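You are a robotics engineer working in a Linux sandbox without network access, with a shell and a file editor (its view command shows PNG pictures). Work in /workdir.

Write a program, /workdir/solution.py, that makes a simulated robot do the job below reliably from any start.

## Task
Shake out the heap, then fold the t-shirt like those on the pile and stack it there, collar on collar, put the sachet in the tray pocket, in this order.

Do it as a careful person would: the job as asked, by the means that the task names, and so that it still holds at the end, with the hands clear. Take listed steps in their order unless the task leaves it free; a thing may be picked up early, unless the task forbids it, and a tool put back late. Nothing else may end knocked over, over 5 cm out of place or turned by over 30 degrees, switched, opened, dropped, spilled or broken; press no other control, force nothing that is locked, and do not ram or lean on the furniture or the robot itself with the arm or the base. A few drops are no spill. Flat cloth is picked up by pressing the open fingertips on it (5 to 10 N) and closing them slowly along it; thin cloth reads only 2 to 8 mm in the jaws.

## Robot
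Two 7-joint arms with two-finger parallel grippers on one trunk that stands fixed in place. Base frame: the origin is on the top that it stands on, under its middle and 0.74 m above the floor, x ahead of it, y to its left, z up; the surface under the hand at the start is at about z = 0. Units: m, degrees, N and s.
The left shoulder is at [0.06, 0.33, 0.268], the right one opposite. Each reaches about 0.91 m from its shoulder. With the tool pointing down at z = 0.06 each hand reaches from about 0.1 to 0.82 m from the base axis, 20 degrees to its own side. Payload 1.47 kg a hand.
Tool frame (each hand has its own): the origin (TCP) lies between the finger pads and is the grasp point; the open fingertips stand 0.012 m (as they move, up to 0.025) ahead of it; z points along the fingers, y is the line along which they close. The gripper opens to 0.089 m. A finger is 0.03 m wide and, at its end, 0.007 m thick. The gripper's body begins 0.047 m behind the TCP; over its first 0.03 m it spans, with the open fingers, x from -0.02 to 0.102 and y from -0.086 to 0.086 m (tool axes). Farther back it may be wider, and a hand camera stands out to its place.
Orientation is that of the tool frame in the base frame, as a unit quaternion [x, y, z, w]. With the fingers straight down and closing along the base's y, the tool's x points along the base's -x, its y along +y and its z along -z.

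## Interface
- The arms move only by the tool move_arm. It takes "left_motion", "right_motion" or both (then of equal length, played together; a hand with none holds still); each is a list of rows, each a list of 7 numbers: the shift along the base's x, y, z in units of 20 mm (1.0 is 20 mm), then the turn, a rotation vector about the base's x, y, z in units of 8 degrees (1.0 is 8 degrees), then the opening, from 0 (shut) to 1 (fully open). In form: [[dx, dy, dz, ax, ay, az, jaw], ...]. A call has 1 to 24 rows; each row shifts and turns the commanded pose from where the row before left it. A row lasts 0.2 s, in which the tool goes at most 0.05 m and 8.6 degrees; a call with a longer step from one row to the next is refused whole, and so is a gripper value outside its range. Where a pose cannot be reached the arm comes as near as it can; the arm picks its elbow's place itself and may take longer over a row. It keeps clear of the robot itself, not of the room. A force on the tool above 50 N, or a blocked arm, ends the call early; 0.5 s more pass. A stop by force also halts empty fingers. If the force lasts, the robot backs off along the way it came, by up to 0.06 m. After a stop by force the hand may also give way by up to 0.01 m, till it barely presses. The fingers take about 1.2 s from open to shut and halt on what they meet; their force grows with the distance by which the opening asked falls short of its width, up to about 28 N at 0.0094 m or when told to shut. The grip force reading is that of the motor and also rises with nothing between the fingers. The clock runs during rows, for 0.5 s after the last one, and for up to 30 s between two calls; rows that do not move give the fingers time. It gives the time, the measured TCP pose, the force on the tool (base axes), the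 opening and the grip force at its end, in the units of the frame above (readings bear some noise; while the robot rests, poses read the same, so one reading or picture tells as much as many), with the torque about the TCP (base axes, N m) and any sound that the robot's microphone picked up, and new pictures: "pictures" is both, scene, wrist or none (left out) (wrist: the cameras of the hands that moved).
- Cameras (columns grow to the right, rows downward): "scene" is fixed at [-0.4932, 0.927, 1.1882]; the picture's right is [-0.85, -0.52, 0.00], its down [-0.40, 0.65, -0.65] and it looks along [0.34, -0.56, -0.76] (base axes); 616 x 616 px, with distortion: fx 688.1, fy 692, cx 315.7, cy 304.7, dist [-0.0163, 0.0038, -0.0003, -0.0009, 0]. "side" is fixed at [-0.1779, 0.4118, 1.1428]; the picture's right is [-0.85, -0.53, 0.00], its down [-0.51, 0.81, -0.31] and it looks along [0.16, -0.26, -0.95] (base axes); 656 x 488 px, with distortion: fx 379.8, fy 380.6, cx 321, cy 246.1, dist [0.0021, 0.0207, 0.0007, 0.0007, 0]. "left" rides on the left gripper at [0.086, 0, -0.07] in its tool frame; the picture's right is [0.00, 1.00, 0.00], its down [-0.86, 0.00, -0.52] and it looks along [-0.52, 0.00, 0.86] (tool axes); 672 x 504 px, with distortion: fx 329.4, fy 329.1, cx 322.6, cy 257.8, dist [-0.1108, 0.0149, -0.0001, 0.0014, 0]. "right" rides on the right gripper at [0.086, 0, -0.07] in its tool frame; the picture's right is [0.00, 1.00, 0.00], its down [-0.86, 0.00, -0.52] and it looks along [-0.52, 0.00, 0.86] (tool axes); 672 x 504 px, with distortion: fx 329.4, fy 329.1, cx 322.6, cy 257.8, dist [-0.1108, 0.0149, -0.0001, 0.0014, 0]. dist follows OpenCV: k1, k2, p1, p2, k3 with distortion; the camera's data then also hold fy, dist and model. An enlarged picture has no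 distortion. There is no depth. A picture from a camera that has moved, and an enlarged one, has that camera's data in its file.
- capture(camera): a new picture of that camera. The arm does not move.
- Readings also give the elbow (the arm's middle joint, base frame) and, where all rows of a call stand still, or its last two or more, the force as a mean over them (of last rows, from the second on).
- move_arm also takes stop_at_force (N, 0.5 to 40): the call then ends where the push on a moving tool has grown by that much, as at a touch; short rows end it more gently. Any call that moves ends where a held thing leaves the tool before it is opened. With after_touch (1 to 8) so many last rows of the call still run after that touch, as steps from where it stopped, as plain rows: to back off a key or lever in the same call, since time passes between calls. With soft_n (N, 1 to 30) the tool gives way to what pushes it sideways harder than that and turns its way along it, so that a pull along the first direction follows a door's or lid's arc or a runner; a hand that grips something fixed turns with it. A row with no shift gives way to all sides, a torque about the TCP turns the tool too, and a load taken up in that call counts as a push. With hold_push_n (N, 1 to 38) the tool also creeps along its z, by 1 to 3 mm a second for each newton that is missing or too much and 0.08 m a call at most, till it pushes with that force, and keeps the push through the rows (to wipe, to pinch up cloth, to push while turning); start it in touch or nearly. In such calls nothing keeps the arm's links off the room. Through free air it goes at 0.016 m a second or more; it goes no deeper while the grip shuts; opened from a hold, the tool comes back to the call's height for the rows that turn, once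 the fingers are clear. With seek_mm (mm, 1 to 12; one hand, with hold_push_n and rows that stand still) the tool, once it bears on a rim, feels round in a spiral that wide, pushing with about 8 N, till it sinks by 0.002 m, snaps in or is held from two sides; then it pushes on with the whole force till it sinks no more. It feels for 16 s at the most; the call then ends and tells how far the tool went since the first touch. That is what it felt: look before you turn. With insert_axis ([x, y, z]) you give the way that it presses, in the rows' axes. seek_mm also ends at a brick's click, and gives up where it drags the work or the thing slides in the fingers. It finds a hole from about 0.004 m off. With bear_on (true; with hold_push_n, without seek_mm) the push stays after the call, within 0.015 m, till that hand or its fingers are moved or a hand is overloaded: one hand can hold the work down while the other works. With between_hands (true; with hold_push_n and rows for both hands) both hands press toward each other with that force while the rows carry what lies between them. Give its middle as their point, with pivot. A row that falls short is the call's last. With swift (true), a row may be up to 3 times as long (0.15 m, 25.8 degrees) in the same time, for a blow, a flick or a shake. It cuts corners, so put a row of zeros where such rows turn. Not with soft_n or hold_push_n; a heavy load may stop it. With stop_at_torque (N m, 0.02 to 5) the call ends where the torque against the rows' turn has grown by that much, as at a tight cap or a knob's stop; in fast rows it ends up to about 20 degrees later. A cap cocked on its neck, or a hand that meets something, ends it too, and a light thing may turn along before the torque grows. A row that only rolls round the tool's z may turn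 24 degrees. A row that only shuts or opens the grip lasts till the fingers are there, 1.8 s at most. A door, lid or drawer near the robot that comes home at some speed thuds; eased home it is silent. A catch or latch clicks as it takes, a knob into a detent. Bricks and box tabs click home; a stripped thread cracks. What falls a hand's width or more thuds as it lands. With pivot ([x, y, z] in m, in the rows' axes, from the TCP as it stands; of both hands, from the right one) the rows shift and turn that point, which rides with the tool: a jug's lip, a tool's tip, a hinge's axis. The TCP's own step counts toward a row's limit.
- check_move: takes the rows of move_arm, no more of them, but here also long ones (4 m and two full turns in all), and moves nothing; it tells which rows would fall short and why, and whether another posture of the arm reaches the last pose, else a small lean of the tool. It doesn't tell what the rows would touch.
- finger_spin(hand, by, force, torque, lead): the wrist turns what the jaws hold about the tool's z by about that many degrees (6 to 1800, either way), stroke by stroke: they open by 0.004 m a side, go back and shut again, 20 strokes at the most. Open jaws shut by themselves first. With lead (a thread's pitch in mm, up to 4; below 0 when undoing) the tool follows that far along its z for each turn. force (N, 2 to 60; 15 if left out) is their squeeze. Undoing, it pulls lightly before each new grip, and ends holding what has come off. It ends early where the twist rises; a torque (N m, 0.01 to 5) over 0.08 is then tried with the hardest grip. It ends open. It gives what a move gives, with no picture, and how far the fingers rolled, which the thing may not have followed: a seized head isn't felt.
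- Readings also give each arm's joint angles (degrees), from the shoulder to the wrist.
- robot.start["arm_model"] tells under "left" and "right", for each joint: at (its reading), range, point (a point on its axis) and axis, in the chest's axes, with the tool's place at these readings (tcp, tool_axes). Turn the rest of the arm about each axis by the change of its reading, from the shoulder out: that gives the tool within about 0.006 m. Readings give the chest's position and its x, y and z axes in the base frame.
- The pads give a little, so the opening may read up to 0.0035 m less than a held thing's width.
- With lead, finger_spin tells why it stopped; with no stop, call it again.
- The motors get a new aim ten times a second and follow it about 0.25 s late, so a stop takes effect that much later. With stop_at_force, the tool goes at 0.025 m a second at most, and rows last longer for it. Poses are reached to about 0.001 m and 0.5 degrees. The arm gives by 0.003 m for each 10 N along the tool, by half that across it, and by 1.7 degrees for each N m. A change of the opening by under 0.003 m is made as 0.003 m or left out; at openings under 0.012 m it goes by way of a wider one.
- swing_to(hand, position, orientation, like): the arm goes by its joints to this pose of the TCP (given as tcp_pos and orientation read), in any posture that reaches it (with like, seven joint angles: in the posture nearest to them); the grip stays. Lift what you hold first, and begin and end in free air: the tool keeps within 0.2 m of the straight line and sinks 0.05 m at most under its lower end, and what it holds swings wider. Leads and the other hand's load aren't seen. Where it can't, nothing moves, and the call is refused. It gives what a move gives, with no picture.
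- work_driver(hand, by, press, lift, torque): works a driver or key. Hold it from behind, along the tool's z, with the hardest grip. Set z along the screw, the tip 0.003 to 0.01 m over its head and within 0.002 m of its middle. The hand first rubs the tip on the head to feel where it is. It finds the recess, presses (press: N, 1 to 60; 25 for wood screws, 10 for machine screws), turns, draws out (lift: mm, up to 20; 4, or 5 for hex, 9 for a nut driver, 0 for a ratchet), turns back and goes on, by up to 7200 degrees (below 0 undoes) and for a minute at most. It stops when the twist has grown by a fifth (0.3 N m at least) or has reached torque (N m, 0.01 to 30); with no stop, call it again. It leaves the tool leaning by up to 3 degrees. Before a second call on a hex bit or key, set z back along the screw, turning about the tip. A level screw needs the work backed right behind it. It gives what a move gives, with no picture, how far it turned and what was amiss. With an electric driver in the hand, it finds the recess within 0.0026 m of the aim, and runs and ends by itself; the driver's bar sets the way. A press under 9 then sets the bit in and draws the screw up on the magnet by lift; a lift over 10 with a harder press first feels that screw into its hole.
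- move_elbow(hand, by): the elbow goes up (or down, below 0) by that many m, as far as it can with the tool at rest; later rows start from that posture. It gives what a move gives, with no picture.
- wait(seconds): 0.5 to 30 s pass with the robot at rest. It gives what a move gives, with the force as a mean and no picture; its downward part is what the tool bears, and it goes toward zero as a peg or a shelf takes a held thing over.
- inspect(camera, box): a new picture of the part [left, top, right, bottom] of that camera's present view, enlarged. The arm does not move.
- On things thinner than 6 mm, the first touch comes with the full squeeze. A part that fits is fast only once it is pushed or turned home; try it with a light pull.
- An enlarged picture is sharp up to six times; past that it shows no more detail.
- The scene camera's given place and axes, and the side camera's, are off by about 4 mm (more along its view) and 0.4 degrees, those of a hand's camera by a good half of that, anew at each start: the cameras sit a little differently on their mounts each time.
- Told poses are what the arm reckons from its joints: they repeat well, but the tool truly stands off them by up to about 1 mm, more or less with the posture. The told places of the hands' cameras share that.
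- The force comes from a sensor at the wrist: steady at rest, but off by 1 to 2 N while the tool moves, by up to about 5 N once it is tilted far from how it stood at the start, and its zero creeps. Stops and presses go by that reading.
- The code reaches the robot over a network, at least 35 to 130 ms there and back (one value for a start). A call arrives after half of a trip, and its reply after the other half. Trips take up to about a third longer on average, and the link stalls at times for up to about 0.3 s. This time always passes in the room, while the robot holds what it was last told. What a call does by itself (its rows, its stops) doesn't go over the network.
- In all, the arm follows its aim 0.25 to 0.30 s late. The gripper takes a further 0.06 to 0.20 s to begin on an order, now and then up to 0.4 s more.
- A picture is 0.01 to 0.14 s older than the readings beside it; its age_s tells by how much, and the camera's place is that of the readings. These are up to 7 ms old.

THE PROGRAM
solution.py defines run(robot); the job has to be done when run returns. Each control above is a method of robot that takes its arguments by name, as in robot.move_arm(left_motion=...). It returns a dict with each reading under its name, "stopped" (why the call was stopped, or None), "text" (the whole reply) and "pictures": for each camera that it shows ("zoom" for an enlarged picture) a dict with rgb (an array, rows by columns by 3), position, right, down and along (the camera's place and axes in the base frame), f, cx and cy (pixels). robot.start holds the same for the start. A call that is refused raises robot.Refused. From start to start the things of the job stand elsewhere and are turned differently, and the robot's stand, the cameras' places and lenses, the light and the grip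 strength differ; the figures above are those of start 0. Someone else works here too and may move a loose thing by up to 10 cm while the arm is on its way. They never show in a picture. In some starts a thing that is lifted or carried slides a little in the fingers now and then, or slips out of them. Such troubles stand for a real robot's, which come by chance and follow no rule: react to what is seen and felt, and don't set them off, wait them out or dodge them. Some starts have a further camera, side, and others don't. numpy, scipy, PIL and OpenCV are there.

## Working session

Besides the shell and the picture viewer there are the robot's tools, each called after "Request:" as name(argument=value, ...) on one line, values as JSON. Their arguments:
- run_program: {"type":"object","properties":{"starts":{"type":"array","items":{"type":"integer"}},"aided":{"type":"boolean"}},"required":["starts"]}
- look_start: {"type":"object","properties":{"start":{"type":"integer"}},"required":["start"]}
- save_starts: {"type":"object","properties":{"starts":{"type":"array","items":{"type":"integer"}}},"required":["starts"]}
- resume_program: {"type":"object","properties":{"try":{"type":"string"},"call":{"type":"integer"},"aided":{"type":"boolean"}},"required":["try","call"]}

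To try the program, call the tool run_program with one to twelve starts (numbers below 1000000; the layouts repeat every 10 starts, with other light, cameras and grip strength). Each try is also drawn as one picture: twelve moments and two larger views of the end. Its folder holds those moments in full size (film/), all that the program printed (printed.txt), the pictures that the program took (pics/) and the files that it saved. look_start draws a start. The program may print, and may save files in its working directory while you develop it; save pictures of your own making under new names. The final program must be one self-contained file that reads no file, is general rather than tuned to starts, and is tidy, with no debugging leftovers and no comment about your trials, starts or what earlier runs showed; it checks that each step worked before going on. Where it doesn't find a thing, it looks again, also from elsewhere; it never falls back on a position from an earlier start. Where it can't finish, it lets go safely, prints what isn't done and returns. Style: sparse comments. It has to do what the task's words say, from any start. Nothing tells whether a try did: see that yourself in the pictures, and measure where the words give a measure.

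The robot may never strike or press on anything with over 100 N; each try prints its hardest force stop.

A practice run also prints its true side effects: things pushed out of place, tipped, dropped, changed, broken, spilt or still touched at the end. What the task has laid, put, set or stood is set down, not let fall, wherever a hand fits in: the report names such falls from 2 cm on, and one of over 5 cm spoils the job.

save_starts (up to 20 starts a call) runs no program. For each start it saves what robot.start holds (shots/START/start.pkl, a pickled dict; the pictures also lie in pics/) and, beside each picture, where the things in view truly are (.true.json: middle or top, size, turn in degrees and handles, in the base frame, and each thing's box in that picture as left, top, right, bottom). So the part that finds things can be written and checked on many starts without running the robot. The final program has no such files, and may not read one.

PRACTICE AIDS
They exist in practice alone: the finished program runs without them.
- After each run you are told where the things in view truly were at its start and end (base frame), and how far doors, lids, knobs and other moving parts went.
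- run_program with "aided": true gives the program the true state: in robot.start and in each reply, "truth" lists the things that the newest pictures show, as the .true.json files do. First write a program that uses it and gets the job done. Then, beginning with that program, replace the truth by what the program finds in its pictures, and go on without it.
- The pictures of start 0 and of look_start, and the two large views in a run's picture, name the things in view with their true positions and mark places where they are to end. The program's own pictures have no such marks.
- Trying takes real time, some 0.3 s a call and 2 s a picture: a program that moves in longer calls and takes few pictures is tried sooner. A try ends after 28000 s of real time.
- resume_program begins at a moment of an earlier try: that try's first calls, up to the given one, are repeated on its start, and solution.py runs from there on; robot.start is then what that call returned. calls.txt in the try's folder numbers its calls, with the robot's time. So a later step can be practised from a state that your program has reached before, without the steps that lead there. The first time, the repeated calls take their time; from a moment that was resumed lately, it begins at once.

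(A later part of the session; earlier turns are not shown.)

```bash
cd /workdir; head -c 28000 dev/parts/c_job.py
```

```text
# ---------------------------------------------------------------- the job

MIDDLE = 0.03
CLEARING = np.array([0.42, MIDDLE])
INSET = 0.045
MISHAPS = (Failed, ValueError, IndexError)  # the last two: a shape in a picture could not be measured


def nearer_hand(at):
    return 'left' if at[1] > 0 else 'right'


class Job:
    def __init__(self, robot):
        self.arms = Arms(robot)
        self.pile = None
        self.shaken = self.may_stroke = False
        self.lays, self.neighbour = 0, -1

    def overview(self):
        self.arms.place({hand: self.arms.viewpoint([0.34, MIDDLE + 0.13 * side, 0], 0.52) for hand, side in SIDE.items()})
        return [self.arms.picture(hand) for hand in SIDE]

    def see_shirt(self, z=0.004, over=None):
        """Plan and mask of the loose shirt, seen by both hands or from over a place, else from the table's sides."""
        for at in (over, (0.3, -0.25), (0.36, 0.4)):
            pics = [self.arms.look(nearer_hand(at), [*at, 0], 0.5)] if at else self.overview()
            plan = Plan(pics, Frame((0, 0)), (0.07, 0.76), (-0.5, 0.66), z)
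            mask = plan.garment((abs(self.pile.frame.local(plan.xy)) > 0.16).any(-1))
            if mask is not None:
                return plan, mask
        raise Failed('the t-shirt is not in sight')

    def see_pile(self, near):
        for _ in range(3):
            pics = [self.arms.look('left', [*near, 0.04], 0.38, 180, 8)]
            pile = find_folded(pics, near, 0.04, 0)
            if pile is None:
                return None
            near, off = pile.frame.origin, np.linalg.norm(pile.frame.origin - near)
            if off < 0.04:
                break
        pics.append(self.arms.look('left', [*near, 0.04], 0.36, 180, 35))
        z = level(pics, pile.frame, (0.09, 0.07), np.arange(0.01, 0.13, 0.002))
        pile = find_folded(pics[:1], near, z - 0.006, 0) or pile
        show('pile', pile.plan, pile.mask, [pile.frame(0)], [(pile.frame(-0.1), pile.frame(0.1))], vars(pile))  #dbg
        pile.z = z + 0.006
        return pile if pile.fill > 0.85 else None

    def find_pile(self):
        for near in ([self.pile.frame.origin] if self.pile else []) + [(0.17, 0.55), (0.35, 0.65), (0.2, 0.75), (0.42, 0.42)]:
            pile = self.see_pile(np.array(near))
            if pile:
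                self.pile = pile
                return
        raise Failed('no pile of folded shirts is in sight')

    def survey(self):
        pics = self.overview()
        self.arms.wall = min(find_wall(pics), 0.72)
        self.arms.gains = {hand: white_balance(pic) for hand, pic in zip(SIDE, pics)}
        log('wall', self.arms.wall, self.arms.gains)  #dbg
        self.find_pile()

    def floor(self, at, margin=0.0):
        """The height of what lies at a place, or within the margin of it."""
        if self.pile is None:
            return 0.0
        a, b = self.pile.frame.local(at[:2])
        if abs(a) < self.pile.length / 2 + margin and abs(b) < self.pile.width / 2 + margin:
            return self.pile.z
        return 0.008 if -0.21 - margin < a < 0.14 + margin and abs(b) < 0.125 + margin else 0.0

    def carry(self, hand, to, yaw=None, pitch=0.0):
        """Takes a held thing round the arm's base to above a place, low over what lies between."""
        arms = self.arms
        here = arms.position(hand)
        first, last = arms.polar(hand, here), arms.polar(hand, to, yaw)
        if yaw is None:
            last[2] = first[2]
        path = []
        for share in np.linspace(0, 1, 2 + int(np.linalg.norm(to - here[:2]) / 0.04)):
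            bearing, distance, twist = first + share * (last - first)
            at = arms.chains[hand].points[0, :2] + distance * unit(bearing)
            path.append(([*at, max(self.floor(at, 0.09) + 0.052, here[2] * (1 - share))], tool(bearing + twist, pitch)))
        arms.go({hand: path}, speed=0.2)

    def set_down(self, hand, floor):
        """Lowers what the hand holds until it rests on something; gives the hand's height over the floor."""
        arms = self.arms
        x, y, z = arms.position(hand)
        arms.go({hand: [([x, y, min(z, floor + 0.052)],)]}, speed=0.1)
        arms.go({hand: [([x, y, floor + 0.015],)]}, speed=0.012, stop_at_force=2.5)
        return arms.position(hand)[2] - floor

    def let_go(self):
        """Sets down what is held, in the clear middle of the table, and lifts the hands."""
        arms = self.arms
        held = [hand for hand in SIDE if arms.holds(hand)]
        try:
            if len(held) == 2:
                arms.go({hand: [([*arms.position(hand)[:2], 0.045],)] for hand in held})
            elif held:
                self.open_up([OTHER[held[0]]])
                arms.park(OTHER[held[0]])
                self.carry(held[0], CLEARING)
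                self.set_down(held[0], 0)
        except Failed as failure:
            print('Letting go where the hands are:', failure)
        for _ in range(2):
            with suppress(Failed):
                return self.open_up(SIDE)

    def open_up(self, hands):
        arms = self.arms
        arms.go({hand: [(None, None, max(arms.jaw[hand], arms.width(hand) + 0.02))] for hand in hands})
        arms.rise(hands, max(self.floor(arms.position(hand), 0.15) for hand in hands))

    # ------------------------------------------------------------ shaking out

    def lift_and_shake(self, yaws):
        """Hangs the gripped shirt between the hands, shakes it, and gives the hands' distance when it is taut."""
        arms = self.arms
        left, right = arms.position('left')[:2], arms.position('right')[:2]
        span, turn = np.linalg.norm(left - right), wrap(heading(left - right), 90)
        paths = {hand: [] for hand in SIDE}
        for hand, side in SIDE.items():
            bearing, _, twist = arms.polar(hand, arms.position(hand))
            for share, height in ((0.1, 0.1), (0.4, 0.22), (0.7, 0.3), (0.9, 0.37), (1, 0.5)):
                middle = (1 - share) * (left + right) / 2 + share * np.array([0.26, MIDDLE])
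                at = middle + side * span / 2 * unit(turn + share * (90 - turn))
                paths[hand].append(([*at, height], tool((1 - share) * (bearing + twist) + share * yaws[hand])))
        arms.go(paths)
        arms.check_hold(SIDE)

        def stretch():
            pull = 3 if all(map(arms.grips_hard, SIDE)) else 2
            log('pull', pull)  #dbg
            self.sweep(yaws, 0.62, [(0.26, 0.5)], speed=0.05, stop_at_force=pull)
            return arms.position('left')[1] - arms.position('right')[1] - 0.004 * pull

        self.sweep(yaws, stretch() - 0.028, [(0.26, 0.5)])
        arms.play({hand: [[0, 0, dz, 0, 0, 0, 0] for dz in (-0.09, 0.09) * 2] for hand in SIDE}, swift=True)
        self.shaken = True
        return stretch()

    def sweep(self, yaws, span, path, **options):
        """Moves both hands side by side through places (x, z)."""
        self.arms.go({hand: [([x, MIDDLE + side * span / 2, z], tool(yaws[hand])) for x, z in path]
                      for hand, side in SIDE.items()}, **options)
        self.arms.check_hold(SIDE)

    def pairs_of_ends(self, plan, mask, hem):
        """Ends of the shirt for the left and the right hand, the best pair first."""
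        if plan.area(mask) < 0.05:
            x, y = plan.xy[mask].mean(0)
            plan, mask = self.see_shirt(0.012, (min(x, 0.36), max(y - 0.03, -0.28)))
            self.dbg = plan, mask  #dbg
            tabs = sorted(find_tabs(plan, mask), key=lambda tab: -tab.size)[:3]
            return sorted(permutations(tabs, 2), key=lambda pair: (not all(tab.size for tab in pair), pair[1].at[1] - pair[0].at[1]))
        self.dbg = plan, mask  #dbg
        tabs = find_tabs(plan, mask)
        if hem:
            # Laid by one side, the shirt comes down with its hem where both hands reach it.
            sign = max(hem.corners, key=lambda sign: hem.frame(*hem.corners[sign]) @ [-0.5, 1])
            corner = SimpleNamespace(at=hem.frame(*hem.corners[sign] - [0.008, sign * 0.008]), out=hem.frame.turn + sign * 45)
            others = sorted((tab for tab in tabs if hem.frame.local(tab.at)[0] < -0.06),
                            key=lambda tab: (not tab.size, abs(np.linalg.norm(tab.at - corner.at) - 1.7 * self.pile.width)))
        else:
            # What trailed last hung lowest and is a true corner; it is paired with each of the held ends in turn.
            corner = min(tabs, key=lambda tab: tab.at[0] + 0.05 * (not tab.size))
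            others = sorted(tabs, key=lambda tab: -tab.at @ [1, self.neighbour])
            self.neighbour *= -1
        return [pair for other in others if other is not corner
                for pair in sorted(permutations((corner, other)), key=lambda pair: pair[1].at[1] - pair[0].at[1])]

    def spread_by_ends(self, pairs, skip):
        """Spreads the shirt from two of its ends; tells whether there are two that the hands can take."""
        arms, choices = self.arms, []
        for left, right in pairs:
            yaw = wrap(right.out + 90, 180, 180)
            grips = {'right': (right.at, right.out + 180, max(yaw, 190) if right.at[1] < -0.3 else yaw),
                     'left': (left.at, left.out + 180, wrap(left.out + 90, 200, 180))}
            if np.linalg.norm(left.at - right.at) > 0.15 and left.at[1] > right.at[1] - 0.1 and arms.can_pinch(grips):
                choices.append(grips)
        if len(choices) <= skip:
            return False
        show('ends', *self.dbg, [t.at for pair in pairs for t in pair], [(at - 0.019 * unit(o), at + 0.019 * unit(o)) for at, o, _ in choices[skip].values()], choices[skip])  #dbg
        arms.pinch(choices[skip], 0.038, keep=0)
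        yaws, end = {'left': 180, 'right': 180}, arms.wall - 0.145
        span = self.lift_and_shake(yaws)
        log('span', span)  #dbg
        self.sweep(yaws, span, [(end - 0.435, 0.47), (end - 0.395, 0.41), (end - 0.285, 0.29), (end - 0.035, 0.055), (end, 0.036)])
        self.open_up(SIDE)
        return True

    def spread_by_hem(self, hem):
        """Lifts the shirt by its hem and lays it on its chest, so fast that the sleeves have no time to droop under it.

        Tells whether the hands can take the hem that way round.
        """
        # Laid by its sleeves, a shirt on its back may hide the print under its shoulders.
        on_back = hem.face_up or abs(hem.frame.turn) > 150
        arms, turn = self.arms, wrap(hem.frame.turn + 180 * on_back)
        grips, yaws = {}, {}
        for hand, side in SIDE.items():
            sign = -side if on_back else side
            at = hem.frame(*hem.corners[sign] - [0.012, sign * 0.018])
            twist = OUTSIDE[hand] + turn - arms.polar(hand, at)[0]
            yaws[hand] = OUTSIDE[hand if 12 < twist < 348 else OTHER[hand]]
            grips[hand] = at, hem.frame.turn + 180, yaws[hand] + turn
        log('hem grips', grips, arms.can_pinch(grips))  #dbg
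        if abs(turn) > 105 or not arms.can_pinch(grips):
            return False
        arms.pinch(grips, keep=0)
        span, end = self.lift_and_shake(yaws), arms.wall - 0.137
        log('span', span)  #dbg
        self.sweep(yaws, span, [(0.15, 0.47)])
        path = [(0.24, 0.39), (0.325, 0.305), (end - 0.165, 0.22), (end - 0.105, 0.14), (end - 0.055, 0.065)]
        self.sweep(yaws, span, path, speed=0.745, swift=True)
        self.sweep(yaws, span, [(end, 0.036)])
        arms.release({hand: [0.042, 0, -0.004] for hand in SIDE}, 0.012)
        # Only when lifted straight from its back do the sleeves curl so that they land on top, where a stroke turns them out.
        self.may_stroke = hem.face_up and abs(turn) < 45
        return True

    def drag_out(self, plan, mask):
        """Draws the shirt out by one end, toward the middle of the table."""
        arms = self.arms
        ends = [(tab, hand) for tab in find_tabs(plan, mask) for hand in SIDE if 0.24 < arms.polar(hand, tab.at)[1] < 0.68]
        if not ends:
            raise Failed('the t-shirt is out of reach')
        tab, hand = min(ends, key=lambda end: arms.polar(end[1], end[0].at)[1] - 50 * end[0].size)
        log('drag out', hand, tab.at)  #dbg
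        arms.park(OTHER[hand])
        arms.pinch({hand: (tab.at, tab.out + 180, wrap(tab.out + 90, arms.polar(hand, tab.at)[0] + 180, 180))}, 0.038, keep=0)
        self.carry(hand, CLEARING)
        arms.go({hand: [([0.34, MIDDLE, 0.25],), ([0.25, MIDDLE, 0.47],), ([0.27, MIDDLE, 0.3],), ([0.54, MIDDLE, 0.045],)]})
        self.open_up([hand])

    def lies_spread(self, plan, mask, turn):
        """The shirt's outline, if it lies at full length and width, hem away from the robot, where the hands can fold it."""
        shirt = centred(plan, mask, square_up(plan.xy[mask], turn, 0.58, 0.95))
        sides = np.array([shirt.side(shirt.hem - np.arange(0.03, 0.21, 0.01), sign) for sign in (1, -1)]) / self.pile.width
        shirt.sleeves = {sign: sleeve_end(shirt, sign)[1] / self.pile.width for sign in (1, -1)}
        slope = max(shirt.end(sign * 0.12, -1) - shirt.neck for sign in (1, -1))
        x, y = shirt.frame(shirt.hem)
        log('flat', dict(turn=shirt.frame.turn, mid=shirt.frame(shirt.hem), length=shirt.hem - shirt.neck, lo=sides.min(1), hi=sides.max(1), slope=slope, sleeves=list(shirt.sleeves.values()), narrowest=sides.mean(0).min(), area=plan.area(mask)))  #dbg
        flat = shirt.hem - shirt.neck > 1.81 * self.pile.length and abs(sides - BODY).max() < 0.14 and sides.mean(0).min() > 0.96 * BODY
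        shortest = min(shirt.sleeves.values())
        shoulders = slope < 0.06 if self.may_stroke or shortest > 0.93 * SLEEVE else slope < 0.049 and shortest > 0.74 * SLEEVE
        placed = 0.05 < self.arms.wall - x < 0.13 and abs(y - MIDDLE) < 0.045 and abs(wrap(shirt.frame.turn)) < 9
        return shirt if flat and shoulders and placed else None

    def smooth(self, shirt, sign):
        """Holds the shirt down with one hand while the other strokes a sleeve outward."""
        arms, frame, jaw = self.arms, shirt.frame, 0.025
        wiper, holder = ('left', 'right') if sign > 0 else ('right', 'left')
        at = {wiper: frame(shirt.hem - 0.315, sign * 0.11), holder: frame(shirt.hem - 0.315, -sign * 0.08)}
        log('smooth', sign)  #dbg
        arms.place({hand: ([*at[hand] + [0, side * 0.02], 0.15], tool(frame.turn + 180)) for hand, side in SIDE.items()})
        arms.go({hand: [([*at[hand] + [0, side * 0.01], 0.08], None, jaw), ([*at[hand], 0.032],)] for hand, side in SIDE.items()})
        still, outward = [0] * 6 + [jaw], [*0.014 * unit(frame.turn + sign * 90), 0, 0, 0, 0, jaw]
        arms.play({holder: [still] * 6}, hold_push_n=12, bear_on=True)
        with suppress(Slipped):
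            arms.play({wiper: [still] * 10 + [outward] * 12}, hold_push_n=1.5)
        arms.rise(SIDE)

    def shake_out(self):
        failures = by_hem = 0
        while self.lays < 30:
            try:
                plan, mask = self.see_shirt()
                hem = find_hem(plan, mask, self.pile.width)
                show('spread', plan, mask, [hem.frame(*c) for c in hem.corners.values()] if hem else [], [], [plan.area(mask), hem and vars(hem)])  #dbg
                shirt = self.shaken and hem and not hem.face_up and abs(hem.frame.turn) < 25 and self.lies_spread(plan, mask, hem.frame.turn)
                curled = shirt and self.may_stroke and [sign for sign in (1, -1) if shirt.sleeves[sign] < 0.93 * SLEEVE]
                self.may_stroke = False
                if shirt and not curled:
                    return shirt
                self.lays += 1
                if shirt:
                    for sign in curled:
                        self.smooth(shirt, sign)
                elif hem and failures < 2 and by_hem < 4 and self.spread_by_hem(hem):
                    by_hem += 1
                else:
                    by_hem = 0
                    if not self.spread_by_ends(self.pairs_of_ends(plan, mask, hem), failures % 4 // 2):
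                        self.drag_out(plan, mask)
                failures = 0
            except MISHAPS as failure:
                print('Shaking out again:', failure)
                log('FAILED', failure)  #dbg
                failures += 1
                if failures > 7:
                    break
                self.let_go()
        raise Failed('the t-shirt could not be spread flat')

    # ------------------------------------------------------------ folding

    def fold_side(self, shirt, sign):
        """Turns one side and its sleeve over the back."""
        arms, frame, half = self.arms, shirt.frame, self.pile.width / 2 + 0.004
        far, near = ('left', 'right') if sign > 0 else ('right', 'left')
        cuff, tip = sleeve_end(shirt, sign)
        inner = {far: (shirt.hem - 0.025, shirt.side(shirt.hem - 0.025, sign) - 0.032),
                 near: (cuff, tip - 0.036)}
        inward = frame.turn - sign * 90
        log('side', sign, inner)  #dbg
        arms.pinch({hand: (frame(a, sign * (v + 0.0225)), inward, frame.turn) for hand, (a, v) in inner.items()}, swivel={far: 30})
        paths = {}
        for hand, (a, v) in inner.items():
            start, end = sign * frame.local(arms.position(hand)[:2])[1], 2 * half + 0.01 - v
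            paths[hand] = [([*frame(a, sign * (start + end + (start - end) * np.cos(t)) / 2),
                             0.028 + 0.75 * (v - half) * np.sin(t) + 0.017 * t / np.pi], tool(frame.turn))
                           for t in np.linspace(0, np.pi, 7)[1:]]
        arms.go(paths, speed=0.15)
        arms.check_hold(paths)
        log('wads', [arms.width(hand) for hand in paths])  #dbg
        arms.release({hand: [*0.045 * unit(inward), -0.005] for hand in paths}, 0.016)
        shirt = centred(*self.see_shirt(0.008), frame)
        frame = shirt.frame  #dbg
        edge = shirt.side(np.linspace(shirt.hem - 0.02, shirt.neck + 0.07, 8), sign)
        show('side', shirt.plan, shirt.mask, [], [(frame(-0.25, sign * half), frame(0.25, sign * half))], edge - half)  #dbg
        if abs(edge - half).max() > 0.025:
            raise Failed('a side fold is not straight')
        return shirt

    def fold_across(self, strip):
        """Turns the collar half over the hem half."""
        arms = self.arms
        strip = outline(strip.plan, strip.mask, square_up(strip.plan.xy[strip.mask], strip.frame.turn, 0.15, 0.95))
        frame, inner = strip.frame, strip.neck + 0.057
        offset = self.pile.width / 2 - 0.024
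        log('across', frame.turn, frame(strip.hem), frame(strip.neck))  #dbg
        arms.pinch({hand: (frame(inner - 0.0275, side * offset), frame.turn, OUTSIDE[hand] + frame.turn)
                    for hand, side in SIDE.items()}, 0.055)
        end = inner + 2 * self.pile.length - 0.096
        paths = {}
        for hand, side in SIDE.items():
            start = frame.local(arms.position(hand)[:2])[0]
            paths[hand] = [([*frame((start + end + (start - end) * np.cos(t)) / 2, side * offset),
                             0.028 + 0.12 * np.sin(t) + 0.035 * t / np.pi], tool(OUTSIDE[hand] + frame.turn, 0, side * 10 * t / np.pi))
                           for t in np.linspace(0, np.pi, 9)[1:]]
        arms.go(paths, speed=0.15)
        arms.check_hold(SIDE)
        log('wads', [arms.width(hand) for hand in paths])  #dbg
        arms.release({hand: [*0.05 * unit(frame.turn), -0.005] for hand in SIDE}, 0.017, 0.03)
        return self.see_packet(frame(strip.hem - 0.1), frame.turn)

    def see_packet(self, near, turn):
        """The folded shirt on the table, if it is like those on the pile."""
        pics = self.overview() if near[1] < 0.25 else [self.arms.look('left', [min(near[0], 0.48), near[1], 0.015], 0.36, 180, 8)]
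        packet, pile = find_folded(pics, near, 0.022, turn), self.pile
        if packet: show('packet', packet.plan, packet.mask, [packet.frame(0)], [(packet.frame(-0.1), packet.frame(0.1))], vars(packet))  #dbg
        if not (packet and -0.015 < packet.width - pile.width < 0.029 and abs(packet.length - pile.length) < 0.02
                and packet.fill > 0.88 and packet.out < 0.012 and (packet.motif is None or abs(packet.motif[1]) < 0.021)):
            raise Failed('the folded t-shirt is not neat')
        return packet

    # ------------------------------------------------------------ stacking

    def bring_to_pile(self, packet):
        """Slides the folded shirt over the table until it lies in line before the pile, and takes it by its fold."""
        arms = self.arms
        for _ in range(6):
            arms.park('right')
            self.find_pile()
            frame, near, turn = self.pile.frame, packet.frame.origin, packet.frame.turn
            a, b = frame.local(near)
            try:
                if abs(a - 0.3) < 0.03 and abs(b) < 0.015 and abs(turn - frame.turn) < 5:
                    return arms.pinch({'left': (packet.frame(0.0105 - packet.length / 2), turn, turn + 270)}, keep=0.3, floor=0.002)
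                press = -np.sign(b) * (packet.width / 2 - 0.025)
                stops = [frame(0.3, press - 0.26)] * bool(b < -0.3) + [frame(0.3, press)]
                near = near + arms.slide('left', packet.frame(0, press), turn + 270, stops, frame.turn + 270)
            except Failed as failure:
                print('Bringing the t-shirt to the pile again:', failure)
                self.open_up(['left'])
            packet = self.see_packet(near, frame.turn)
        raise Failed('the folded t-shirt does not slide to the pile')

    def stack(self):
        """Draws the folded shirt up onto the pile, high enough not to push the pile along."""
        arms, pile = self.arms, self.pile
        front = pile.length / 2
        steps = [(front + 0.05, 0.065), (front, 0.1), (front - 0.06, 0.115), (front - 0.11, 0.115),
                 (0.075 - front, 0.1), (0.045 - front, 0.075), (0.03 - front, 0.055), (0.025 - front, 0.042)]
        with suppress(Failed):
            arms.go({'left': [([*pile.frame(a), pile.z + z], tool(pile.frame.turn + 270)) for a, z in steps]}, speed=0.12)
        self.open_up(['left'])
        top = self.see_pile(pile.frame.origin)
        log('stacked', top and (pile.frame.local(top.frame.origin), top.frame.turn - pile.frame.turn, top.z))  #dbg
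        cv2.imwrite('d99_oblique.jpg', np.asarray(arms.look('left', [*pile.frame.origin, 0.06], 0.28, 180, 50)['rgb'])[40:400, 150:510, ::-1])  #dbg
        if not (top and tops(top, pile)):
            self.take_back()
            raise Failed('the t-shirt does not lie square on the pile')
        self.pile = top

    def take_back(self):
        """Lifts a badly stacked shirt off the pile."""
        arms, frame = self.arms, self.pile.frame
        plan = Plan([arms.look('left', [*frame(0.15), 0.02], 0.42, 180, 8)], frame, (-0.15, 0.45), (-0.06, 0.06), 0.03)
        at = frame(max(plan.a[(plan.score(cloth) > 0).mean(1) > 0.5], default=0.1) - 0.1)
        top = self.floor(at, 0.04) + 0.04
        arms.place({'left': ([*at, top + 0.08], tool(frame.turn + 180))})
        arms.go({'left': [([*at, top + 0.04], None, 0.045)]})
        arms.go({'left': [([*at, 0.02],)]}, speed=0.025, stop_at_force=3)
        floor = arms.position('left')[2] - 0.022
        arms.rise(['left'], floor)
        arms.pinch({'left': (at, frame.turn + 90, frame.turn + 180)}, keep=0, floor=floor)
        arms.go({'left': [([*at, 0.3],), ([*frame(0.33), 0.25],)]}, speed=0.12)

    def put_shirt(self):
        for _ in range(4):
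            shirt = self.shake_out()
            try:
                for sign in (-1, 1):
                    shirt = self.fold_side(shirt, sign)
                self.bring_to_pile(self.fold_across(shirt))
                return self.stack()
            except MISHAPS as failure:
                print('Folding again:', failure)
                log('FAILED', failure)  #dbg
                self.let_go()
        raise Failed('the t-shirt could not be folded and stacked')

    # ------------------------------------------------------------ the sachet

    def see_pocket(self):
        """The pocket, and a picture from straight above it."""
        for _ in range(2):
            frame = self.pile.frame
            pic = self.arms.look('left', [*frame(-self.pile.length / 2 - 0.05, 0.02), 0], 0.36, frame.turn)
            pocket = find_pocket(pic, self.pile, 0.026)
            if pocket: show('pocket', pocket.plan, pocket.mask, [pocket.frame(0), pocket.frame(INSET)], [], vars(pocket))  #dbg
            if pocket and pocket.length > 0.1 and pocket.depth > 0.05:
                return pocket, pic
            self.find_pile()
        raise Failed('the tray pocket is not in sight')

    def see_sachet(self, near):
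        for at in (near, CLEARING, (0.14, -0.12), (0.42, -0.22), (0.14, 0.14), (0.42, 0.35), (0.2, 0.6), (0.42, 0.7)):
            hand = nearer_hand(at)
            pic = self.arms.look(hand, [*at, 0], 0.42, 180, 25 if at[0] < 0.25 else 0)
            sachet = self.spot_sachet(pic)
            if sachet:
                return sachet
        raise Failed('the sachet is not in sight')

    def spot_sachet(self, pic):
        for floor in (self.pile.z, 0.008, 0.0):
            sachet = find_sachet(pic, floor + 0.012)
            if sachet and (self.floor(sachet.at) == floor or floor == 0):
                show('sachet', sachet.plan, sachet.mask, [sachet.at], [(sachet.at, sachet.at + 0.035 * unit(sachet.turn))], vars(sachet))  #dbg
                return sachet
        return None

    @staticmethod
    def grip_pose(sachet, across, pitch, back=0.0):
        """The pose whose fingertips flank the sachet just over its floor, or stand back from there along the fingers."""
        orientation = tool(sachet.turn + across, pitch)
        height = (0.009 if across % 180 else 0.013) + 0.015 * abs(np.sin(np.radians(pitch)))
        return [*sachet.at, sachet.z - 0.001] - orientation.apply([0, 0, height + back]), orientation

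    def reach_for(self, sachet):
        """Brings a hand over the sachet: if it can, the left one, closing along its length as the pocket needs."""
        arms, hand = self.arms, nearer_hand(sachet.at + [0, 0.05])
        ways = [(h, across, pitch) for h in (hand, OTHER[hand]) for pitch in (0, 12, -12, -24) for across in (90, 270, 0, 180)]
        for hand, across, pitch in ways:
            poses = [self.grip_pose(sachet, across, pitch, back) for back in (0.1, 0)]
            if 15 < arms.polar(hand, sachet.at, sachet.turn + across)[2] < 345 and all(arms.reaches(hand, *pose) for pose in poses):
                try:
                    arms.park(OTHER[hand])
                    arms.place({hand: self.grip_pose(sachet, across, pitch, 0.14)})
                    if arms.can_go(hand, poses):
                        return hand, across, pitch
                except Failed:
                    continue
        raise Failed('the sachet is out of reach')

    def take(self, sachet):
        arms = self.arms
        hand, across, pitch = self.reach_for(sachet)
        log('take', hand, across, pitch)  #dbg
        for back in (0.1, 0.05, 0.05, 0.05):
            arms.go({hand: [self.grip_pose(sachet, across, pitch, back)]})
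            seen = find_sachet(arms.picture(hand), sachet.z)
            log('hover', seen and vars(seen))  #dbg
            if not seen or np.linalg.norm(seen.at - sachet.at) > 0.04:
                raise Failed('the sachet has moved')
            seen.turn = wrap(seen.turn, sachet.turn, 180)
            sachet, off = seen, np.linalg.norm(seen.at - sachet.at) + 0.0005 * abs(seen.turn - sachet.turn)
            if back < 0.1 and off < 0.005:
                break
        arms.go({hand: [self.grip_pose(sachet, across, pitch, 0.032)]}, speed=0.1)
        if arms.go({hand: [self.grip_pose(sachet, across, pitch)]}, speed=0.025, stop_at_force=4):
            raise Failed('a finger came down on something')
        arms.go({hand: [(None, None, 0)]})
        log('grip', arms.width(hand))  #dbg
        arms.check_hold([hand])
     
```

```bash
cd /workdir; tail -c +28001 dev/parts/c_job.py; cat dev/parts/dbg.py; cat dev/ed.py; cat dev/inj.py
```

```text
   return hand, across, pitch

    def lay_in(self, pocket):
        """Sets the sachet in the left hand down in the pocket, as near its middle as the arm reaches well."""
        arms = self.arms
        b = next((b for b in np.arange(0, pocket.length / 2 - 0.06, 0.01) if arms.polar('left', pocket.frame(INSET, b))[1] > 0.26), 0.05)
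        self.carry('left', pocket.frame(INSET, b), pocket.frame.turn)
        arms.check_hold(['left'])
        seen = find_pocket(arms.picture('left'), self.pile, 0.026)
        if seen: show('pocket2', seen.plan, seen.mask, [seen.frame(0), pocket.frame(0)], [], vars(seen))  #dbg
        if seen and seen.length > 0.8 * pocket.length and abs(seen.frame.local(pocket.frame(0, b))[0]) > 0.008:
            raise Failed('the tray has moved')
        height = self.set_down('left', 0.008)
        log('height', height)  #dbg
        if height > 0.034:
            raise Failed('the sachet does not sink into the pocket')

    def put_sachet(self):
        near = np.array([0.14, -0.12])
        for _ in range(10):
            try:
                pocket, pic = self.see_pocket()
                sachet = self.spot_sachet(pic) or self.see_sachet(near)
                corners = pocket.frame.local(Frame(sachet.at, sachet.turn)(
                    np.array([1, 1, -1, -1]) * sachet.length / 2, np.array([1, -1, 1, -1]) * sachet.width / 2))
                if (abs(corners - [INSET, 0]) < [INSET - 0.005, pocket.length / 2 - 0.005]).all():
                    log('in pocket', pocket.frame.local(sachet.at), wrap(sachet.turn - pocket.frame.turn, 90, 180))  #dbg
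                    return
                near = sachet.at
                hand, across, pitch = self.take(sachet)
                if hand == 'left' and across % 180 and pitch == 0:
                    self.lay_in(pocket)
                else:
                    self.carry(hand, CLEARING, pitch=pitch)
                    self.arms.check_hold([hand])
                    self.set_down(hand, 0)
                    near = CLEARING
                self.open_up([hand])
            except MISHAPS as failure:
                print('Taking the sachet again:', failure)
                log('FAILED', failure)  #dbg
                self.let_go()
        raise Failed('the sachet could not be put in the pocket')


def run(robot):
    job = Job(robot)
    steps = [('finding the pile', job.survey), ('folding and stacking the t-shirt', job.put_shirt),
             ('putting the sachet in the pocket', job.put_sachet)]
    for k, (_, step) in enumerate(steps):
        try:
            step()
        except MISHAPS as failure:
            job.let_go()
            print(f'Not done: {", ".join(name for name, _ in steps[k:])} ({failure}).')
            return
    print('Done.')
import time, pickle, warnings
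warnings.simplefilter('ignore')
np.set_printoptions(precision=3, suppress=True, linewidth=200)
COUNT = [0, 0]
BUDGET = [300]
def variant():
    import fcntl
    with open('/workdir/dev/queue.lock', 'w') as lock:
        L = open('/workdir/dev/queue.txt').read().split()
        with open('/workdir/dev/queue.txt', 'w') as f: f.write(' '.join(L[1:]))
    print('variant', L[0]); log('variant', L[0]); return L[0]
def fmt(x):
    if isinstance(x, dict): return '{' + ', '.join(f'{k}: {fmt(v)}' for k, v in x.items() if k not in ('plan', 'mask', 'points', 'side', 'end')) + '}'
    if isinstance(x, (list, tuple)): return '[' + ', '.join(map(fmt, x)) + ']'
    if isinstance(x, (float, np.floating)): return f'{x:.3f}'
    if isinstance(x, Frame): return f'F({x.origin} {x.turn:.1f})'
    return str(x)
def log(*a, name='log.txt'):
    for n in {name, 'trace.txt'}:
        with open(n, 'a') as f: print(f'@{COUNT[0]}', *map(fmt, a), file=f)
def trace(name, k, r, dt):
    COUNT[0] += 1
    msg = f"{name} t={r.get('t')} real={dt:.1f}" + (f" STOP={r['stopped'][:110]}" if r.get('stopped') else '') + (r['text'][:150] if name == 'check_move' else '')
    for h in ('left', 'right'):
        if 'left_tcp_pos' in r and (h + '_motion' in k or k.get('hand') == h):
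            msg += f"\n     {h[0]} {r[h+'_tcp_pos']} w={r[h+'_gripper_width']} g={r[h+'_grip_force']} F={r[h+'_ft_force']} q={[round(q) for q in r[h+'_joint angles']]}"
    if r.get('sound'): msg += f" SOUND {r['sound']}"
    log(msg, name='trace.txt')
    if name == 'capture':
        for t in r.get('truth', []):
            if 'own_corners' in t: log('   TRUTH', {k: v for k, v in t.items() if k not in ('name', 'box')}, name='trace.txt')
def show(name, plan, mask=None, pts=(), lines=(), note=''):
    COUNT[1] += 1
    rgb = np.nanmean([np.where(s, r, np.nan) for r, s in plan.views], 0)
    im = np.ascontiguousarray(np.nan_to_num(np.moveaxis(rgb, 0, -1))[:, :, ::-1].clip(0, 255).astype(np.uint8))
    if mask is not None: cv2.drawContours(im, cv2.findContours(mask.astype(np.uint8), cv2.RETR_EXTERNAL, cv2.CHAIN_APPROX_NONE)[0], -1, (0, 255, 255), 1)
    px = lambda p: tuple(int(round(x)) for x in ((plan.frame.local(p) - [plan.a[0], plan.b[0]]) / plan.step)[::-1])
    for p in pts: cv2.circle(im, px(p), 4, (0, 0, 255), -1)
    for p, q in lines: cv2.line(im, px(p), px(q), (0, 255, 0), 1)
    if mask is not None and mask.any():
        i, j = np.nonzero(mask); m = 45
        im = im[max(i.min() - m, 0):i.max() + m, max(j.min() - m, 0):j.max() + m]
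    cv2.imwrite(f'd{COUNT[1]:02d}_{name}.jpg', im[::-1, ::-1])
    log(f'd{COUNT[1]:02d}', name, note)
class Ed:
    def __init__(s,n): s.p='/workdir/dev/parts/'+n; s.s=open(s.p).read()
    def rep(s,a,b,n=1):
        assert s.s.count(a)==n,(s.s.count(a),a)
        s.s=s.s.replace(a,b)
    def between(s,a,b,new):
        i=s.s.index(a); j=s.s.index(b,i); s.s=s.s[:i]+new+s.s[j:]
    def save(s): open(s.p,'w').write(s.s)
import inspect
_run, _play, _tabs, _spread = run, Arms.play, find_tabs, Job.lies_spread
FAULTS = dict(hem=('spread_by_hem', 3, 1.0, 'left'), side=('fold_side', 9, 0.5, 'right'), across=('fold_across', 3, 0.5, 'right'),
              climb1=('stack', 1, 0.4, 'left'), climb2=('stack', 1, 0.72, 'left'), sachet=('lay_in', 1, 0.7, 'left'), first=('spread_by_ends', 3, 0.5, 'right'))
def run(robot):
    global find_tabs
    v = variant(); seen = [0]; BUDGET[0] = 330
    def play(self, rows, **k):
        if v in FAULTS and FAULTS[v][0] in [f.function for f in inspect.stack(0)]:
            seen[0] += 1
            _, n, share, hand = FAULTS[v]
            if seen[0] == n:
                m = max(1, int(share * len(rows[hand])))
                _play(self, {h: r[:m] for h, r in rows.items()}, **k)
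                _play(self, {hand: [[0] * 6 + [0.04]] * 3}); log('INJECTED')
                raise Slipped('injected')
        return _play(self, rows, **k)
    Arms.play = play
    if v == 'deep':
        def tabs(plan, mask):
            out = _tabs(plan, mask); seen[0] += 1
            if seen[0] == 1:
                t = max(out, key=lambda t: t.at[1] if t.size else -9); t.at = t.at - 0.02 * unit(t.out)
            return out
        find_tabs = tabs
    def spread(self, *a):
        seen[0] += v in ('relay', 'nowipe')
        if v == 'nowipe': self.may_stroke = False
        s = _spread(self, *a)
        return None if v == 'relay' and seen[0] == 1 else s
    Job.lies_spread = spread
    _run(robot)
```

```bash
cd /workdir; ls runs | tail -30 | tr '\n' ' '; echo; for d in runs/03[6-9]_* runs/04*_*; do f=$(ls $d/log.txt $d/*/log.txt 2>/dev/null | head -1); [ -n "$f" ] && grep -h -E "stacked" $f | sed "s|^|$(basename $d) |"; done
```

```text
040_start91 040_start92 040_start93 040_start94 040_start95 040_start97 040_start98 040_start99 041_start104 041_start105 041_start106 041_start107 041_start108 041_start109 041_start110 041_start111 041_start112 041_start113 042_start114 042_start115 042_start116 042_start117 042_start118 042_start119 042_start120 042_start121 042_start122 042_start123 042_start124 042_start125 
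037_start80 @126 stacked [[0.002 0.001], 1.769, 0.076]
037_start81 @127 stacked [[0.003 0.001], -0.233, 0.074]
037_start83 @133 stacked [[ 0.005 -0.002], -0.152, 0.080]
037_start84 @120 stacked [[ 0.005 -0.004], -1.971, 0.076]
037_start85 @120 stacked [[0.006 0.   ], -2.130, 0.082]
037_start87 @126 stacked [[ 0.004 -0.002], -1.142, 0.078]
037_start89 @127 stacked [[ 0.005 -0.005], -4.789, 0.074]
039_start100 @111 stacked [[ 0.005 -0.001], -0.098, 0.078]
039_start103 @196 stacked [[ 0.011 -0.003], -0.447, 0.072]
039_start94 @123 stacked [[0.068 0.001], 0.320, 0.050]
039_start94 @259 stacked [[ 0.005 -0.003], -1.666, 0.078]
039_start95 @226 stacked [[ 0.012 -0.008], -4.020, 0.078]
039_start96 @121 stacked [[ 0.008 -0.004], -1.415, 0.074]
039_start97 @112 stacked [[ 0.024 -0.001], -0.434, 0.082]
039_start98 @113 stacked [[ 0.003 -0.005], -1.622, 0.082]
039_start99 @289 stacked [[ 0.003 -0.001], 0.235, 0.084]
042_start114 @122 stacked [[ 0.025 -0.001], 1.023, 0.076]
042_start114 @275 stacked [[ 0.008 -0.012], -5.763, 0.080]
042_start115 @121 stacked [[ 0.006 -0.004], -2.725, 0.076]
042_start116 @305 stacked [[ 0.002 -0.012], -3.457, 0.080]
042_start117 @110 stacked [[0.012 0.001], 0.577, 0.078]
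042_start118 @220 stacked [[ 0.004 -0.003], -2.653, 0.074]
042_start120 @120 stacked [[ 0.006 -0.004], -0.826, 0.074]
042_start121 @130 stacked [[ 0.004 -0.   ], 0.191, 0.080]
042_start122 @110 stacked [[-0.     0.002], 0.655, 0.080]
042_start123 @140 stacked [[ 0.002 -0.004], -2.278, 0.078]
042_start124 @127 stacked [[ 0.006 -0.003], -3.606, 0.080]
042_start125 @111 stacked [[-0.004 -0.001], 0.199, 0.076]
```

```bash
cd /workdir; for d in runs/03[6-9]_* runs/04*_*; do f=$(ls $d/log.txt $d/*/log.txt 2>/dev/null | head -1); [ -n "$f" ] && grep -h -E " flat | smooth |FAILED| side -1" $f | sed -E "s/\{turn.*slope/slope/; s/narrowest.*//; s/side -1.*/FOLD/; s/FAILED (.{0,30}).*/FAILED \1/" | tr '\n' ' ' | cut -c1-330 | sed "s|^|$(basename $d) |"; echo; done | grep -v '^$' | tail -60
```

```text
037_start80 @48 flat slope: 0.041, sleeves: [1.090, 1.298],  @48 smooth 1 @54 smooth -1 @64 flat slope: 0.039, sleeves: [1.372, 1.340],  @64 FOLD 
037_start81 @48 flat slope: 0.042, sleeves: [1.338, 1.312],  @48 smooth -1 @58 flat slope: 0.038, sleeves: [1.368, 1.338],  @58 FOLD @59 FAILED it found no way there; nothing @64 flat slope: 0.038, sleeves: [1.369, 1.339],  @64 FOLD 
037_start82 @48 flat slope: 0.042, sleeves: [1.284, 1.010],  @48 smooth 1 @54 smooth -1 @64 flat slope: 0.045, sleeves: [1.366, 1.379],  @64 FOLD @65 FAILED it found no way there; nothing @70 flat slope: 0.045, sleeves: [1.365, 1.377],  @70 FOLD @117 FAILED stopped in row 3 (left hand):  @229 flat slope: 0.042, sleeves: [0.968, 0.969],  @22
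037_start83 @48 flat slope: 0.042, sleeves: [1.236, 1.234],  @48 smooth 1 @54 smooth -1 @64 flat slope: 0.040, sleeves: [1.353, 1.393],  @64 FOLD @65 FAILED it found no way there; nothing @70 flat slope: 0.039, sleeves: [1.355, 1.391],  @70 FOLD 
037_start84 @48 flat slope: 0.039, sleeves: [1.330, 1.325],  @48 smooth -1 @58 flat slope: 0.036, sleeves: [1.357, 1.365],  @58 FOLD 
037_start85 @48 flat slope: 0.040, sleeves: [1.341, 1.317],  @48 smooth -1 @58 flat slope: 0.036, sleeves: [1.392, 1.352],  @58 FOLD 
037_start87 @48 flat slope: 0.039, sleeves: [1.079, 1.305],  @48 smooth 1 @54 smooth -1 @64 flat slope: 0.040, sleeves: [1.383, 1.351],  @64 FOLD 
037_start88 @35 FAILED stopped in row 4 (left hand):  @180 flat slope: 0.036, sleeves: [1.130, 1.187],  @180 smooth 1 @186 smooth -1 @196 flat slope: 0.033, sleeves: [1.109, 1.362],  @215 flat slope: 0.036, sleeves: [1.090, 1.222],  @215 smooth 1 @221 smooth -1 @231 flat slope: 0.038, sleeves: [1.148, 1.130],  @250 flat slope: 0.036, sleeve
037_start89 @48 flat slope: 0.042, sleeves: [1.325, 1.036],  @48 smooth 1 @54 smooth -1 @64 flat slope: 0.037, sleeves: [1.384, 1.375],  @64 FOLD 
037_start90 @80 flat slope: 0.038, sleeves: [1.015, 1.138],  @99 flat slope: 0.033, sleeves: [1.024, 1.152],  @99 smooth 1 @105 smooth -1 @115 flat slope: 0.037, sleeves: [1.040, 1.356],  @115 smooth 1 @125 flat slope: 0.036, sleeves: [1.018, 1.353],  @144 flat slope: 0.037, sleeves: [1.040, 1.132],  @144 smooth 1 @150 smooth -1 @244 flat s
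037_start91 @80 flat slope: 0.056, sleeves: [1.178, 1.055],  @80 smooth 1 @86 smooth -1 @96 flat slope: 0.044, sleeves: [1.262, 1.424],  @115 flat slope: 0.036, sleeves: [1.053, 1.332],  @115 smooth 1 @125 flat slope: 0.034, sleeves: [0.986, 1.336],  @125 smooth 1 @135 flat slope: 0.032, sleeves: [1.047, 1.355],  @154 flat slope: 0.033, sle
039_start100 @48 flat slope: 0.047, sleeves: [1.348, 1.331],  @48 FOLD @149 FAILED injected @174 FAILED a finger came down on somethin @192 FAILED the tray has moved 
039_start101 @48 flat slope: 0.042, sleeves: [1.374, 0.996],  @48 smooth -1 @58 flat slope: 0.042, sleeves: [1.392, 1.322],  @58 FOLD @88 FAILED injected @154 flat slope: 0.101, sleeves: [1.327, 1.028],  @173 flat slope: 0.047, sleeves: [1.106, 1.211],  @173 FOLD @197 FAILED a side fold is not straight @284 flat slope: 0.043, sleeves: [0.972
039_start102 @112 flat slope: 0.031, sleeves: [1.140, 1.172],  @112 FOLD @130 FAILED injected @180 FAILED the cloth was not picked up @324 FAILED it found no way there; nothing 
039_start103 @35 FAILED injected @133 flat slope: 0.043, sleeves: [1.263, 1.046],  @133 FOLD 
039_start92 @63 FAILED it found no way there; nothing @71 FAILED it found no way there; nothing @128 flat slope: 0.058, sleeves: [1.121, 1.107],  @128 FOLD @177 FAILED the folded t-shirt is not neat @267 flat slope: 0.032, sleeves: [1.234, 1.167],  @267 FOLD @292 FAILED a side fold is not straight 
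039_start93 @11 FAILED the t-shirt is not in sight @15 FAILED the t-shirt is not in sight @19 FAILED the t-shirt is not in sight @23 FAILED the t-shirt is not in sight @27 FAILED the t-shirt is not in sight @31 FAILED the t-shirt is not in sight @35 FAILED the t-shirt is not in sight @39 FAILED the t-shirt is not in sight 
039_start94 @48 flat slope: 0.043, sleeves: [1.297, 1.030],  @48 smooth -1 @58 flat slope: 0.039, sleeves: [1.348, 1.346],  @58 FOLD @135 FAILED the t-shirt does not lie squar @185 flat slope: 0.071, sleeves: [0.936, 1.249],  @185 FOLD 
039_start95 @18 FAILED stopped in row 4 (left hand):  @163 flat slope: 0.039, sleeves: [1.224, 1.022],  @163 FOLD 
039_start96 @48 flat slope: 0.042, sleeves: [1.340, 1.182],  @48 smooth -1 @58 flat slope: 0.038, sleeves: [1.364, 1.345],  @58 FOLD 
039_start97 @48 flat slope: 0.038, sleeves: [1.346, 1.321],  @48 FOLD @124 FAILED the t-shirt does not lie squar @224 flat slope: 0.045, sleeves: [1.130, 1.197],  @224 smooth 1 @230 smooth -1 @240 flat slope: 0.028, sleeves: [1.201, 1.308],  @259 flat slope: 0.034, sleeves: [1.172, 1.329],  @259 FOLD @284 FAILED a side fold is not straight 
039_start98 @48 flat slope: 0.038, sleeves: [1.324, 1.296],  @48 FOLD 
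039_start99 @48 flat slope: 0.044, sleeves: [1.336, 0.994],  @48 FOLD @72 FAILED a side fold is not straight @143 flat slope: 0.050, sleeves: [0.985, 0.840],  @143 FOLD @155 FAILED a side fold is not straight @226 flat slope: 0.055, sleeves: [1.016, 0.999],  @226 FOLD 
042_start114 @48 flat slope: 0.051, sleeves: [1.338, 1.260],  @48 smooth -1 @53 FAILED stopped in row 19 (right hand) @59 flat slope: 0.044, sleeves: [1.390, 1.341],  @59 FOLD @134 FAILED the t-shirt does not lie squar @213 flat slope: 0.035, sleeves: [1.096, 1.043],  @213 FOLD 
042_start115 @48 flat slope: 0.044, sleeves: [1.262, 1.290],  @48 smooth 1 @58 flat slope: 0.038, sleeves: [1.369, 1.351],  @58 FOLD 
042_start116 @48 flat slope: 0.039, sleeves: [1.311, 1.000],  @48 smooth -1 @58 flat slope: 0.036, sleeves: [1.350, 1.345],  @58 FOLD @88 FAILED injected @108 FAILED stopped in row 4 (left hand):  @128 FAILED stopped in row 4 (right hand): @242 flat slope: 0.042, sleeves: [1.330, 1.106],  @242 FOLD 
042_start117 @48 flat slope: 0.035, sleeves: [1.329, 1.284],  @48 FOLD 
042_start118 @35 FAILED injected @155 flat slope: 0.042, sleeves: [1.121, 1.312],  @155 FOLD 
042_start119 @48 flat slope: 0.044, sleeves: [1.306, 1.046],  @48 smooth -1 @58 flat slope: 0.039, sleeves: [1.338, 1.344],  @58 FOLD @76 FAILED injected @139 flat slope: 0.041, sleeves: [1.057, 1.062],  @139 FOLD @151 FAILED a side fold is not straight @190 flat slope: 0.223, sleeves: [1.273, 0.633],  @209 flat slope: 0.063, sleeves: [1.110
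042_start120 @48 flat slope: 0.043, sleeves: [1.343, 1.064],  @48 smooth -1 @58 flat slope: 0.045, sleeves: [1.313, 1.330],  @58 FOLD 
042_start121 @48 flat slope: 0.043, sleeves: [1.122, 1.173],  @67 flat slope: 0.036, sleeves: [1.086, 1.113],  @67 FOLD 
042_start122 @48 flat slope: 0.042, sleeves: [1.353, 1.321],  @48 FOLD 
042_start123 @19 FAILED injected @68 flat slope: 0.051, sleeves: [1.233, 1.269],  @68 smooth 1 @78 flat slope: 0.037, sleeves: [1.371, 1.345],  @78 FOLD 
042_start124 @64 flat slope: 0.038, sleeves: [1.279, 1.296],  @64 FOLD 
042_start125 @48 flat slope: 0.046, sleeves: [1.340, 1.317],  @48 FOLD 
```

```bash
cd /workdir; ls runs/042_start114 | head -50 | tr '\n' ' '; f=$(find runs/042_start114 -name trace.txt); grep -n -A14 "@48 smooth" $f | cut -c1-260; grep -A12 "^@52 " $f | cut -c1-400 | head -20; grep -E "^ *5[23][ .:]" runs/042_start114/calls.txt | cut -c1-600; cat runs/042_start114/printed.txt | cut -c1-500
```

```text
calls.txt d01_pile.jpg d02_spread.jpg d03_ends.jpg d04_spread.jpg d05_spread.jpg d06_spread.jpg d07_side.jpg d08_side.jpg d09_packet.jpg d10_pile.jpg d11_packet.jpg d12_pile.jpg d13_pile.jpg d14_spread.jpg d15_ends.jpg d16_spread.jpg d17_ends.jpg d18_spread.jpg d19_ends.jpg d20_spread.jpg d21_spread.jpg d22_side.jpg d23_side.jpg d24_packet.jpg d25_pile.jpg d26_packet.jpg d27_pile.jpg d28_pile.jpg d29_pocket.jpg d30_sachet.jpg d31_pocket.jpg d32_sachet.jpg d33_pocket2.jpg d34_pocket.jpg d35_sachet.jpg d99_oblique.jpg film film.png log.txt pics printed.txt solution.py trace.txt 124:@48 smooth -1
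125-@49 swing_to t=97.3 real=3.0
126-     l [0.2836, 0.1148, 0.1505] w=0.0887 g=0.0 F=[-0.1, -0.2, -0.1] q=[43, -26, 1, 155, 0, 51, 46]
127-@50 swing_to t=98.6 real=2.8
128-     r [0.2905, -0.1149, 0.1499] w=0.0887 g=0.0 F=[0.1, 0.0, 0.1] q=[42, -24, 1, 154, 1, 51, 40]
129-@51 move_arm t=100.0 real=6.1
130-     l [0.2826, 0.0944, 0.031] w=0.0293 g=1.8 F=[-0.5, 0.0, 0.1] q=[43, -2, 4, 159, 0, 24, 49]
131-     r [0.2912, -0.0951, 0.0323] w=0.0253 g=0.1 F=[-0.2, 0.3, 0.2] q=[42, -1, 4, 158, 0, 24, 43]
132-@52 move_arm t=102.3 real=34.1
133-     l [0.2843, 0.0928, 0.0272] w=0.0248 g=0.9 F=[-0.2, 0.5, 10.5] q=[42, -1, 4, 159, 0, 22, 49]
134-@53 move_arm t=106.6 real=88.3 STOP=stopped in row 19 (right hand): the force on the tool passed its limit at 50 N (the readings are from after th
135-     r [0.2988, -0.1979, 0.0292] w=0.0253 g=0.0 F=[-0.1, -0.2, 0.0] q=[33, -11, -5, 170, -1, 20, 27]
136-@53 FAILED stopped in row 19 (right hand): the force on the tool passed its limit at 50 N (the readings are from after the stop); the commanded pose is now the measured one
137-@54 move_arm t=107.8 real=21.9
138-     l [0.285, 0.0915, 0.0273] w=0.044 g=0.0 F=[-0.6, -0.1, 0.3] q=[42, -1, 4, 158, 0, 22, 49]
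@52 move_arm t=102.3 real=34.1
     l [0.2843, 0.0928, 0.0272] w=0.0248 g=0.9 F=[-0.2, 0.5, 10.5] q=[42, -1, 4, 159, 0, 22, 49]
@53 move_arm t=106.6 real=88.3 STOP=stopped in row 19 (right hand): the force on the tool passed its limit at 50 N (the readings are from after th
     r [0.2988, -0.1979, 0.0292] w=0.0253 g=0.0 F=[-0.1, -0.2, 0.0] q=[33, -11, -5, 170, -1, 20, 27]
@53 FAILED stopped in row 19 (right hand): the force on the tool passed its limit at 50 N (the readings are from after the stop); the commanded pose is now the measured one
@54 move_arm t=107.8 real=21.9
     l [0.285, 0.0915, 0.0273] w=0.044 g=0.0 F=[-0.6, -0.1, 0.3] q=[42, -1, 4, 158, 0, 22, 49]
     r [0.2991, -0.1974, 0.0292] w=0.0452 g=0.2 F=[0.0, 0.2, 0.0] q=[33, -11, -5, 170, -1, 20, 27]
@55 move_arm t=109.2 real=16.7
     l [0.2844, 0.0918, 0.1596] w=0.0887 g=0.0 F=[-0.5, 0.0, -0.1] q=[42, -23, 4, 152, 2, 51, 47]
     r [0.2996, -0.1976, 0.1611] w=0.0887 g=0.0 F=[-0.1, 0.1, 0.6] q=[32, -37, -3, 161, -2, 55, 28]
@56 swing_to t=110.6 real=1.9
     l [0.3023, 0.1597, 0.4157] w=0.0887 g=0.1 F=[-0.4, -0.2, 0.1] q=[51, -52, 2, 136, -24, 77, 54]
52 102.3 s move_arm
53 106.6 s move_arm
variant climb2
Shaking out again: stopped in row 19 (right hand): the force on the tool passed its limit at 50 N (the readings are from after the stop); the commanded pose is now the measured one
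[ WARN:0@2049.352] global loadsave.cpp:1063 imwrite_ Unsupported depth image for selected encoder is fallbacked to CV_8U.
Folding again: the t-shirt does not lie square on the pile
Done.
```

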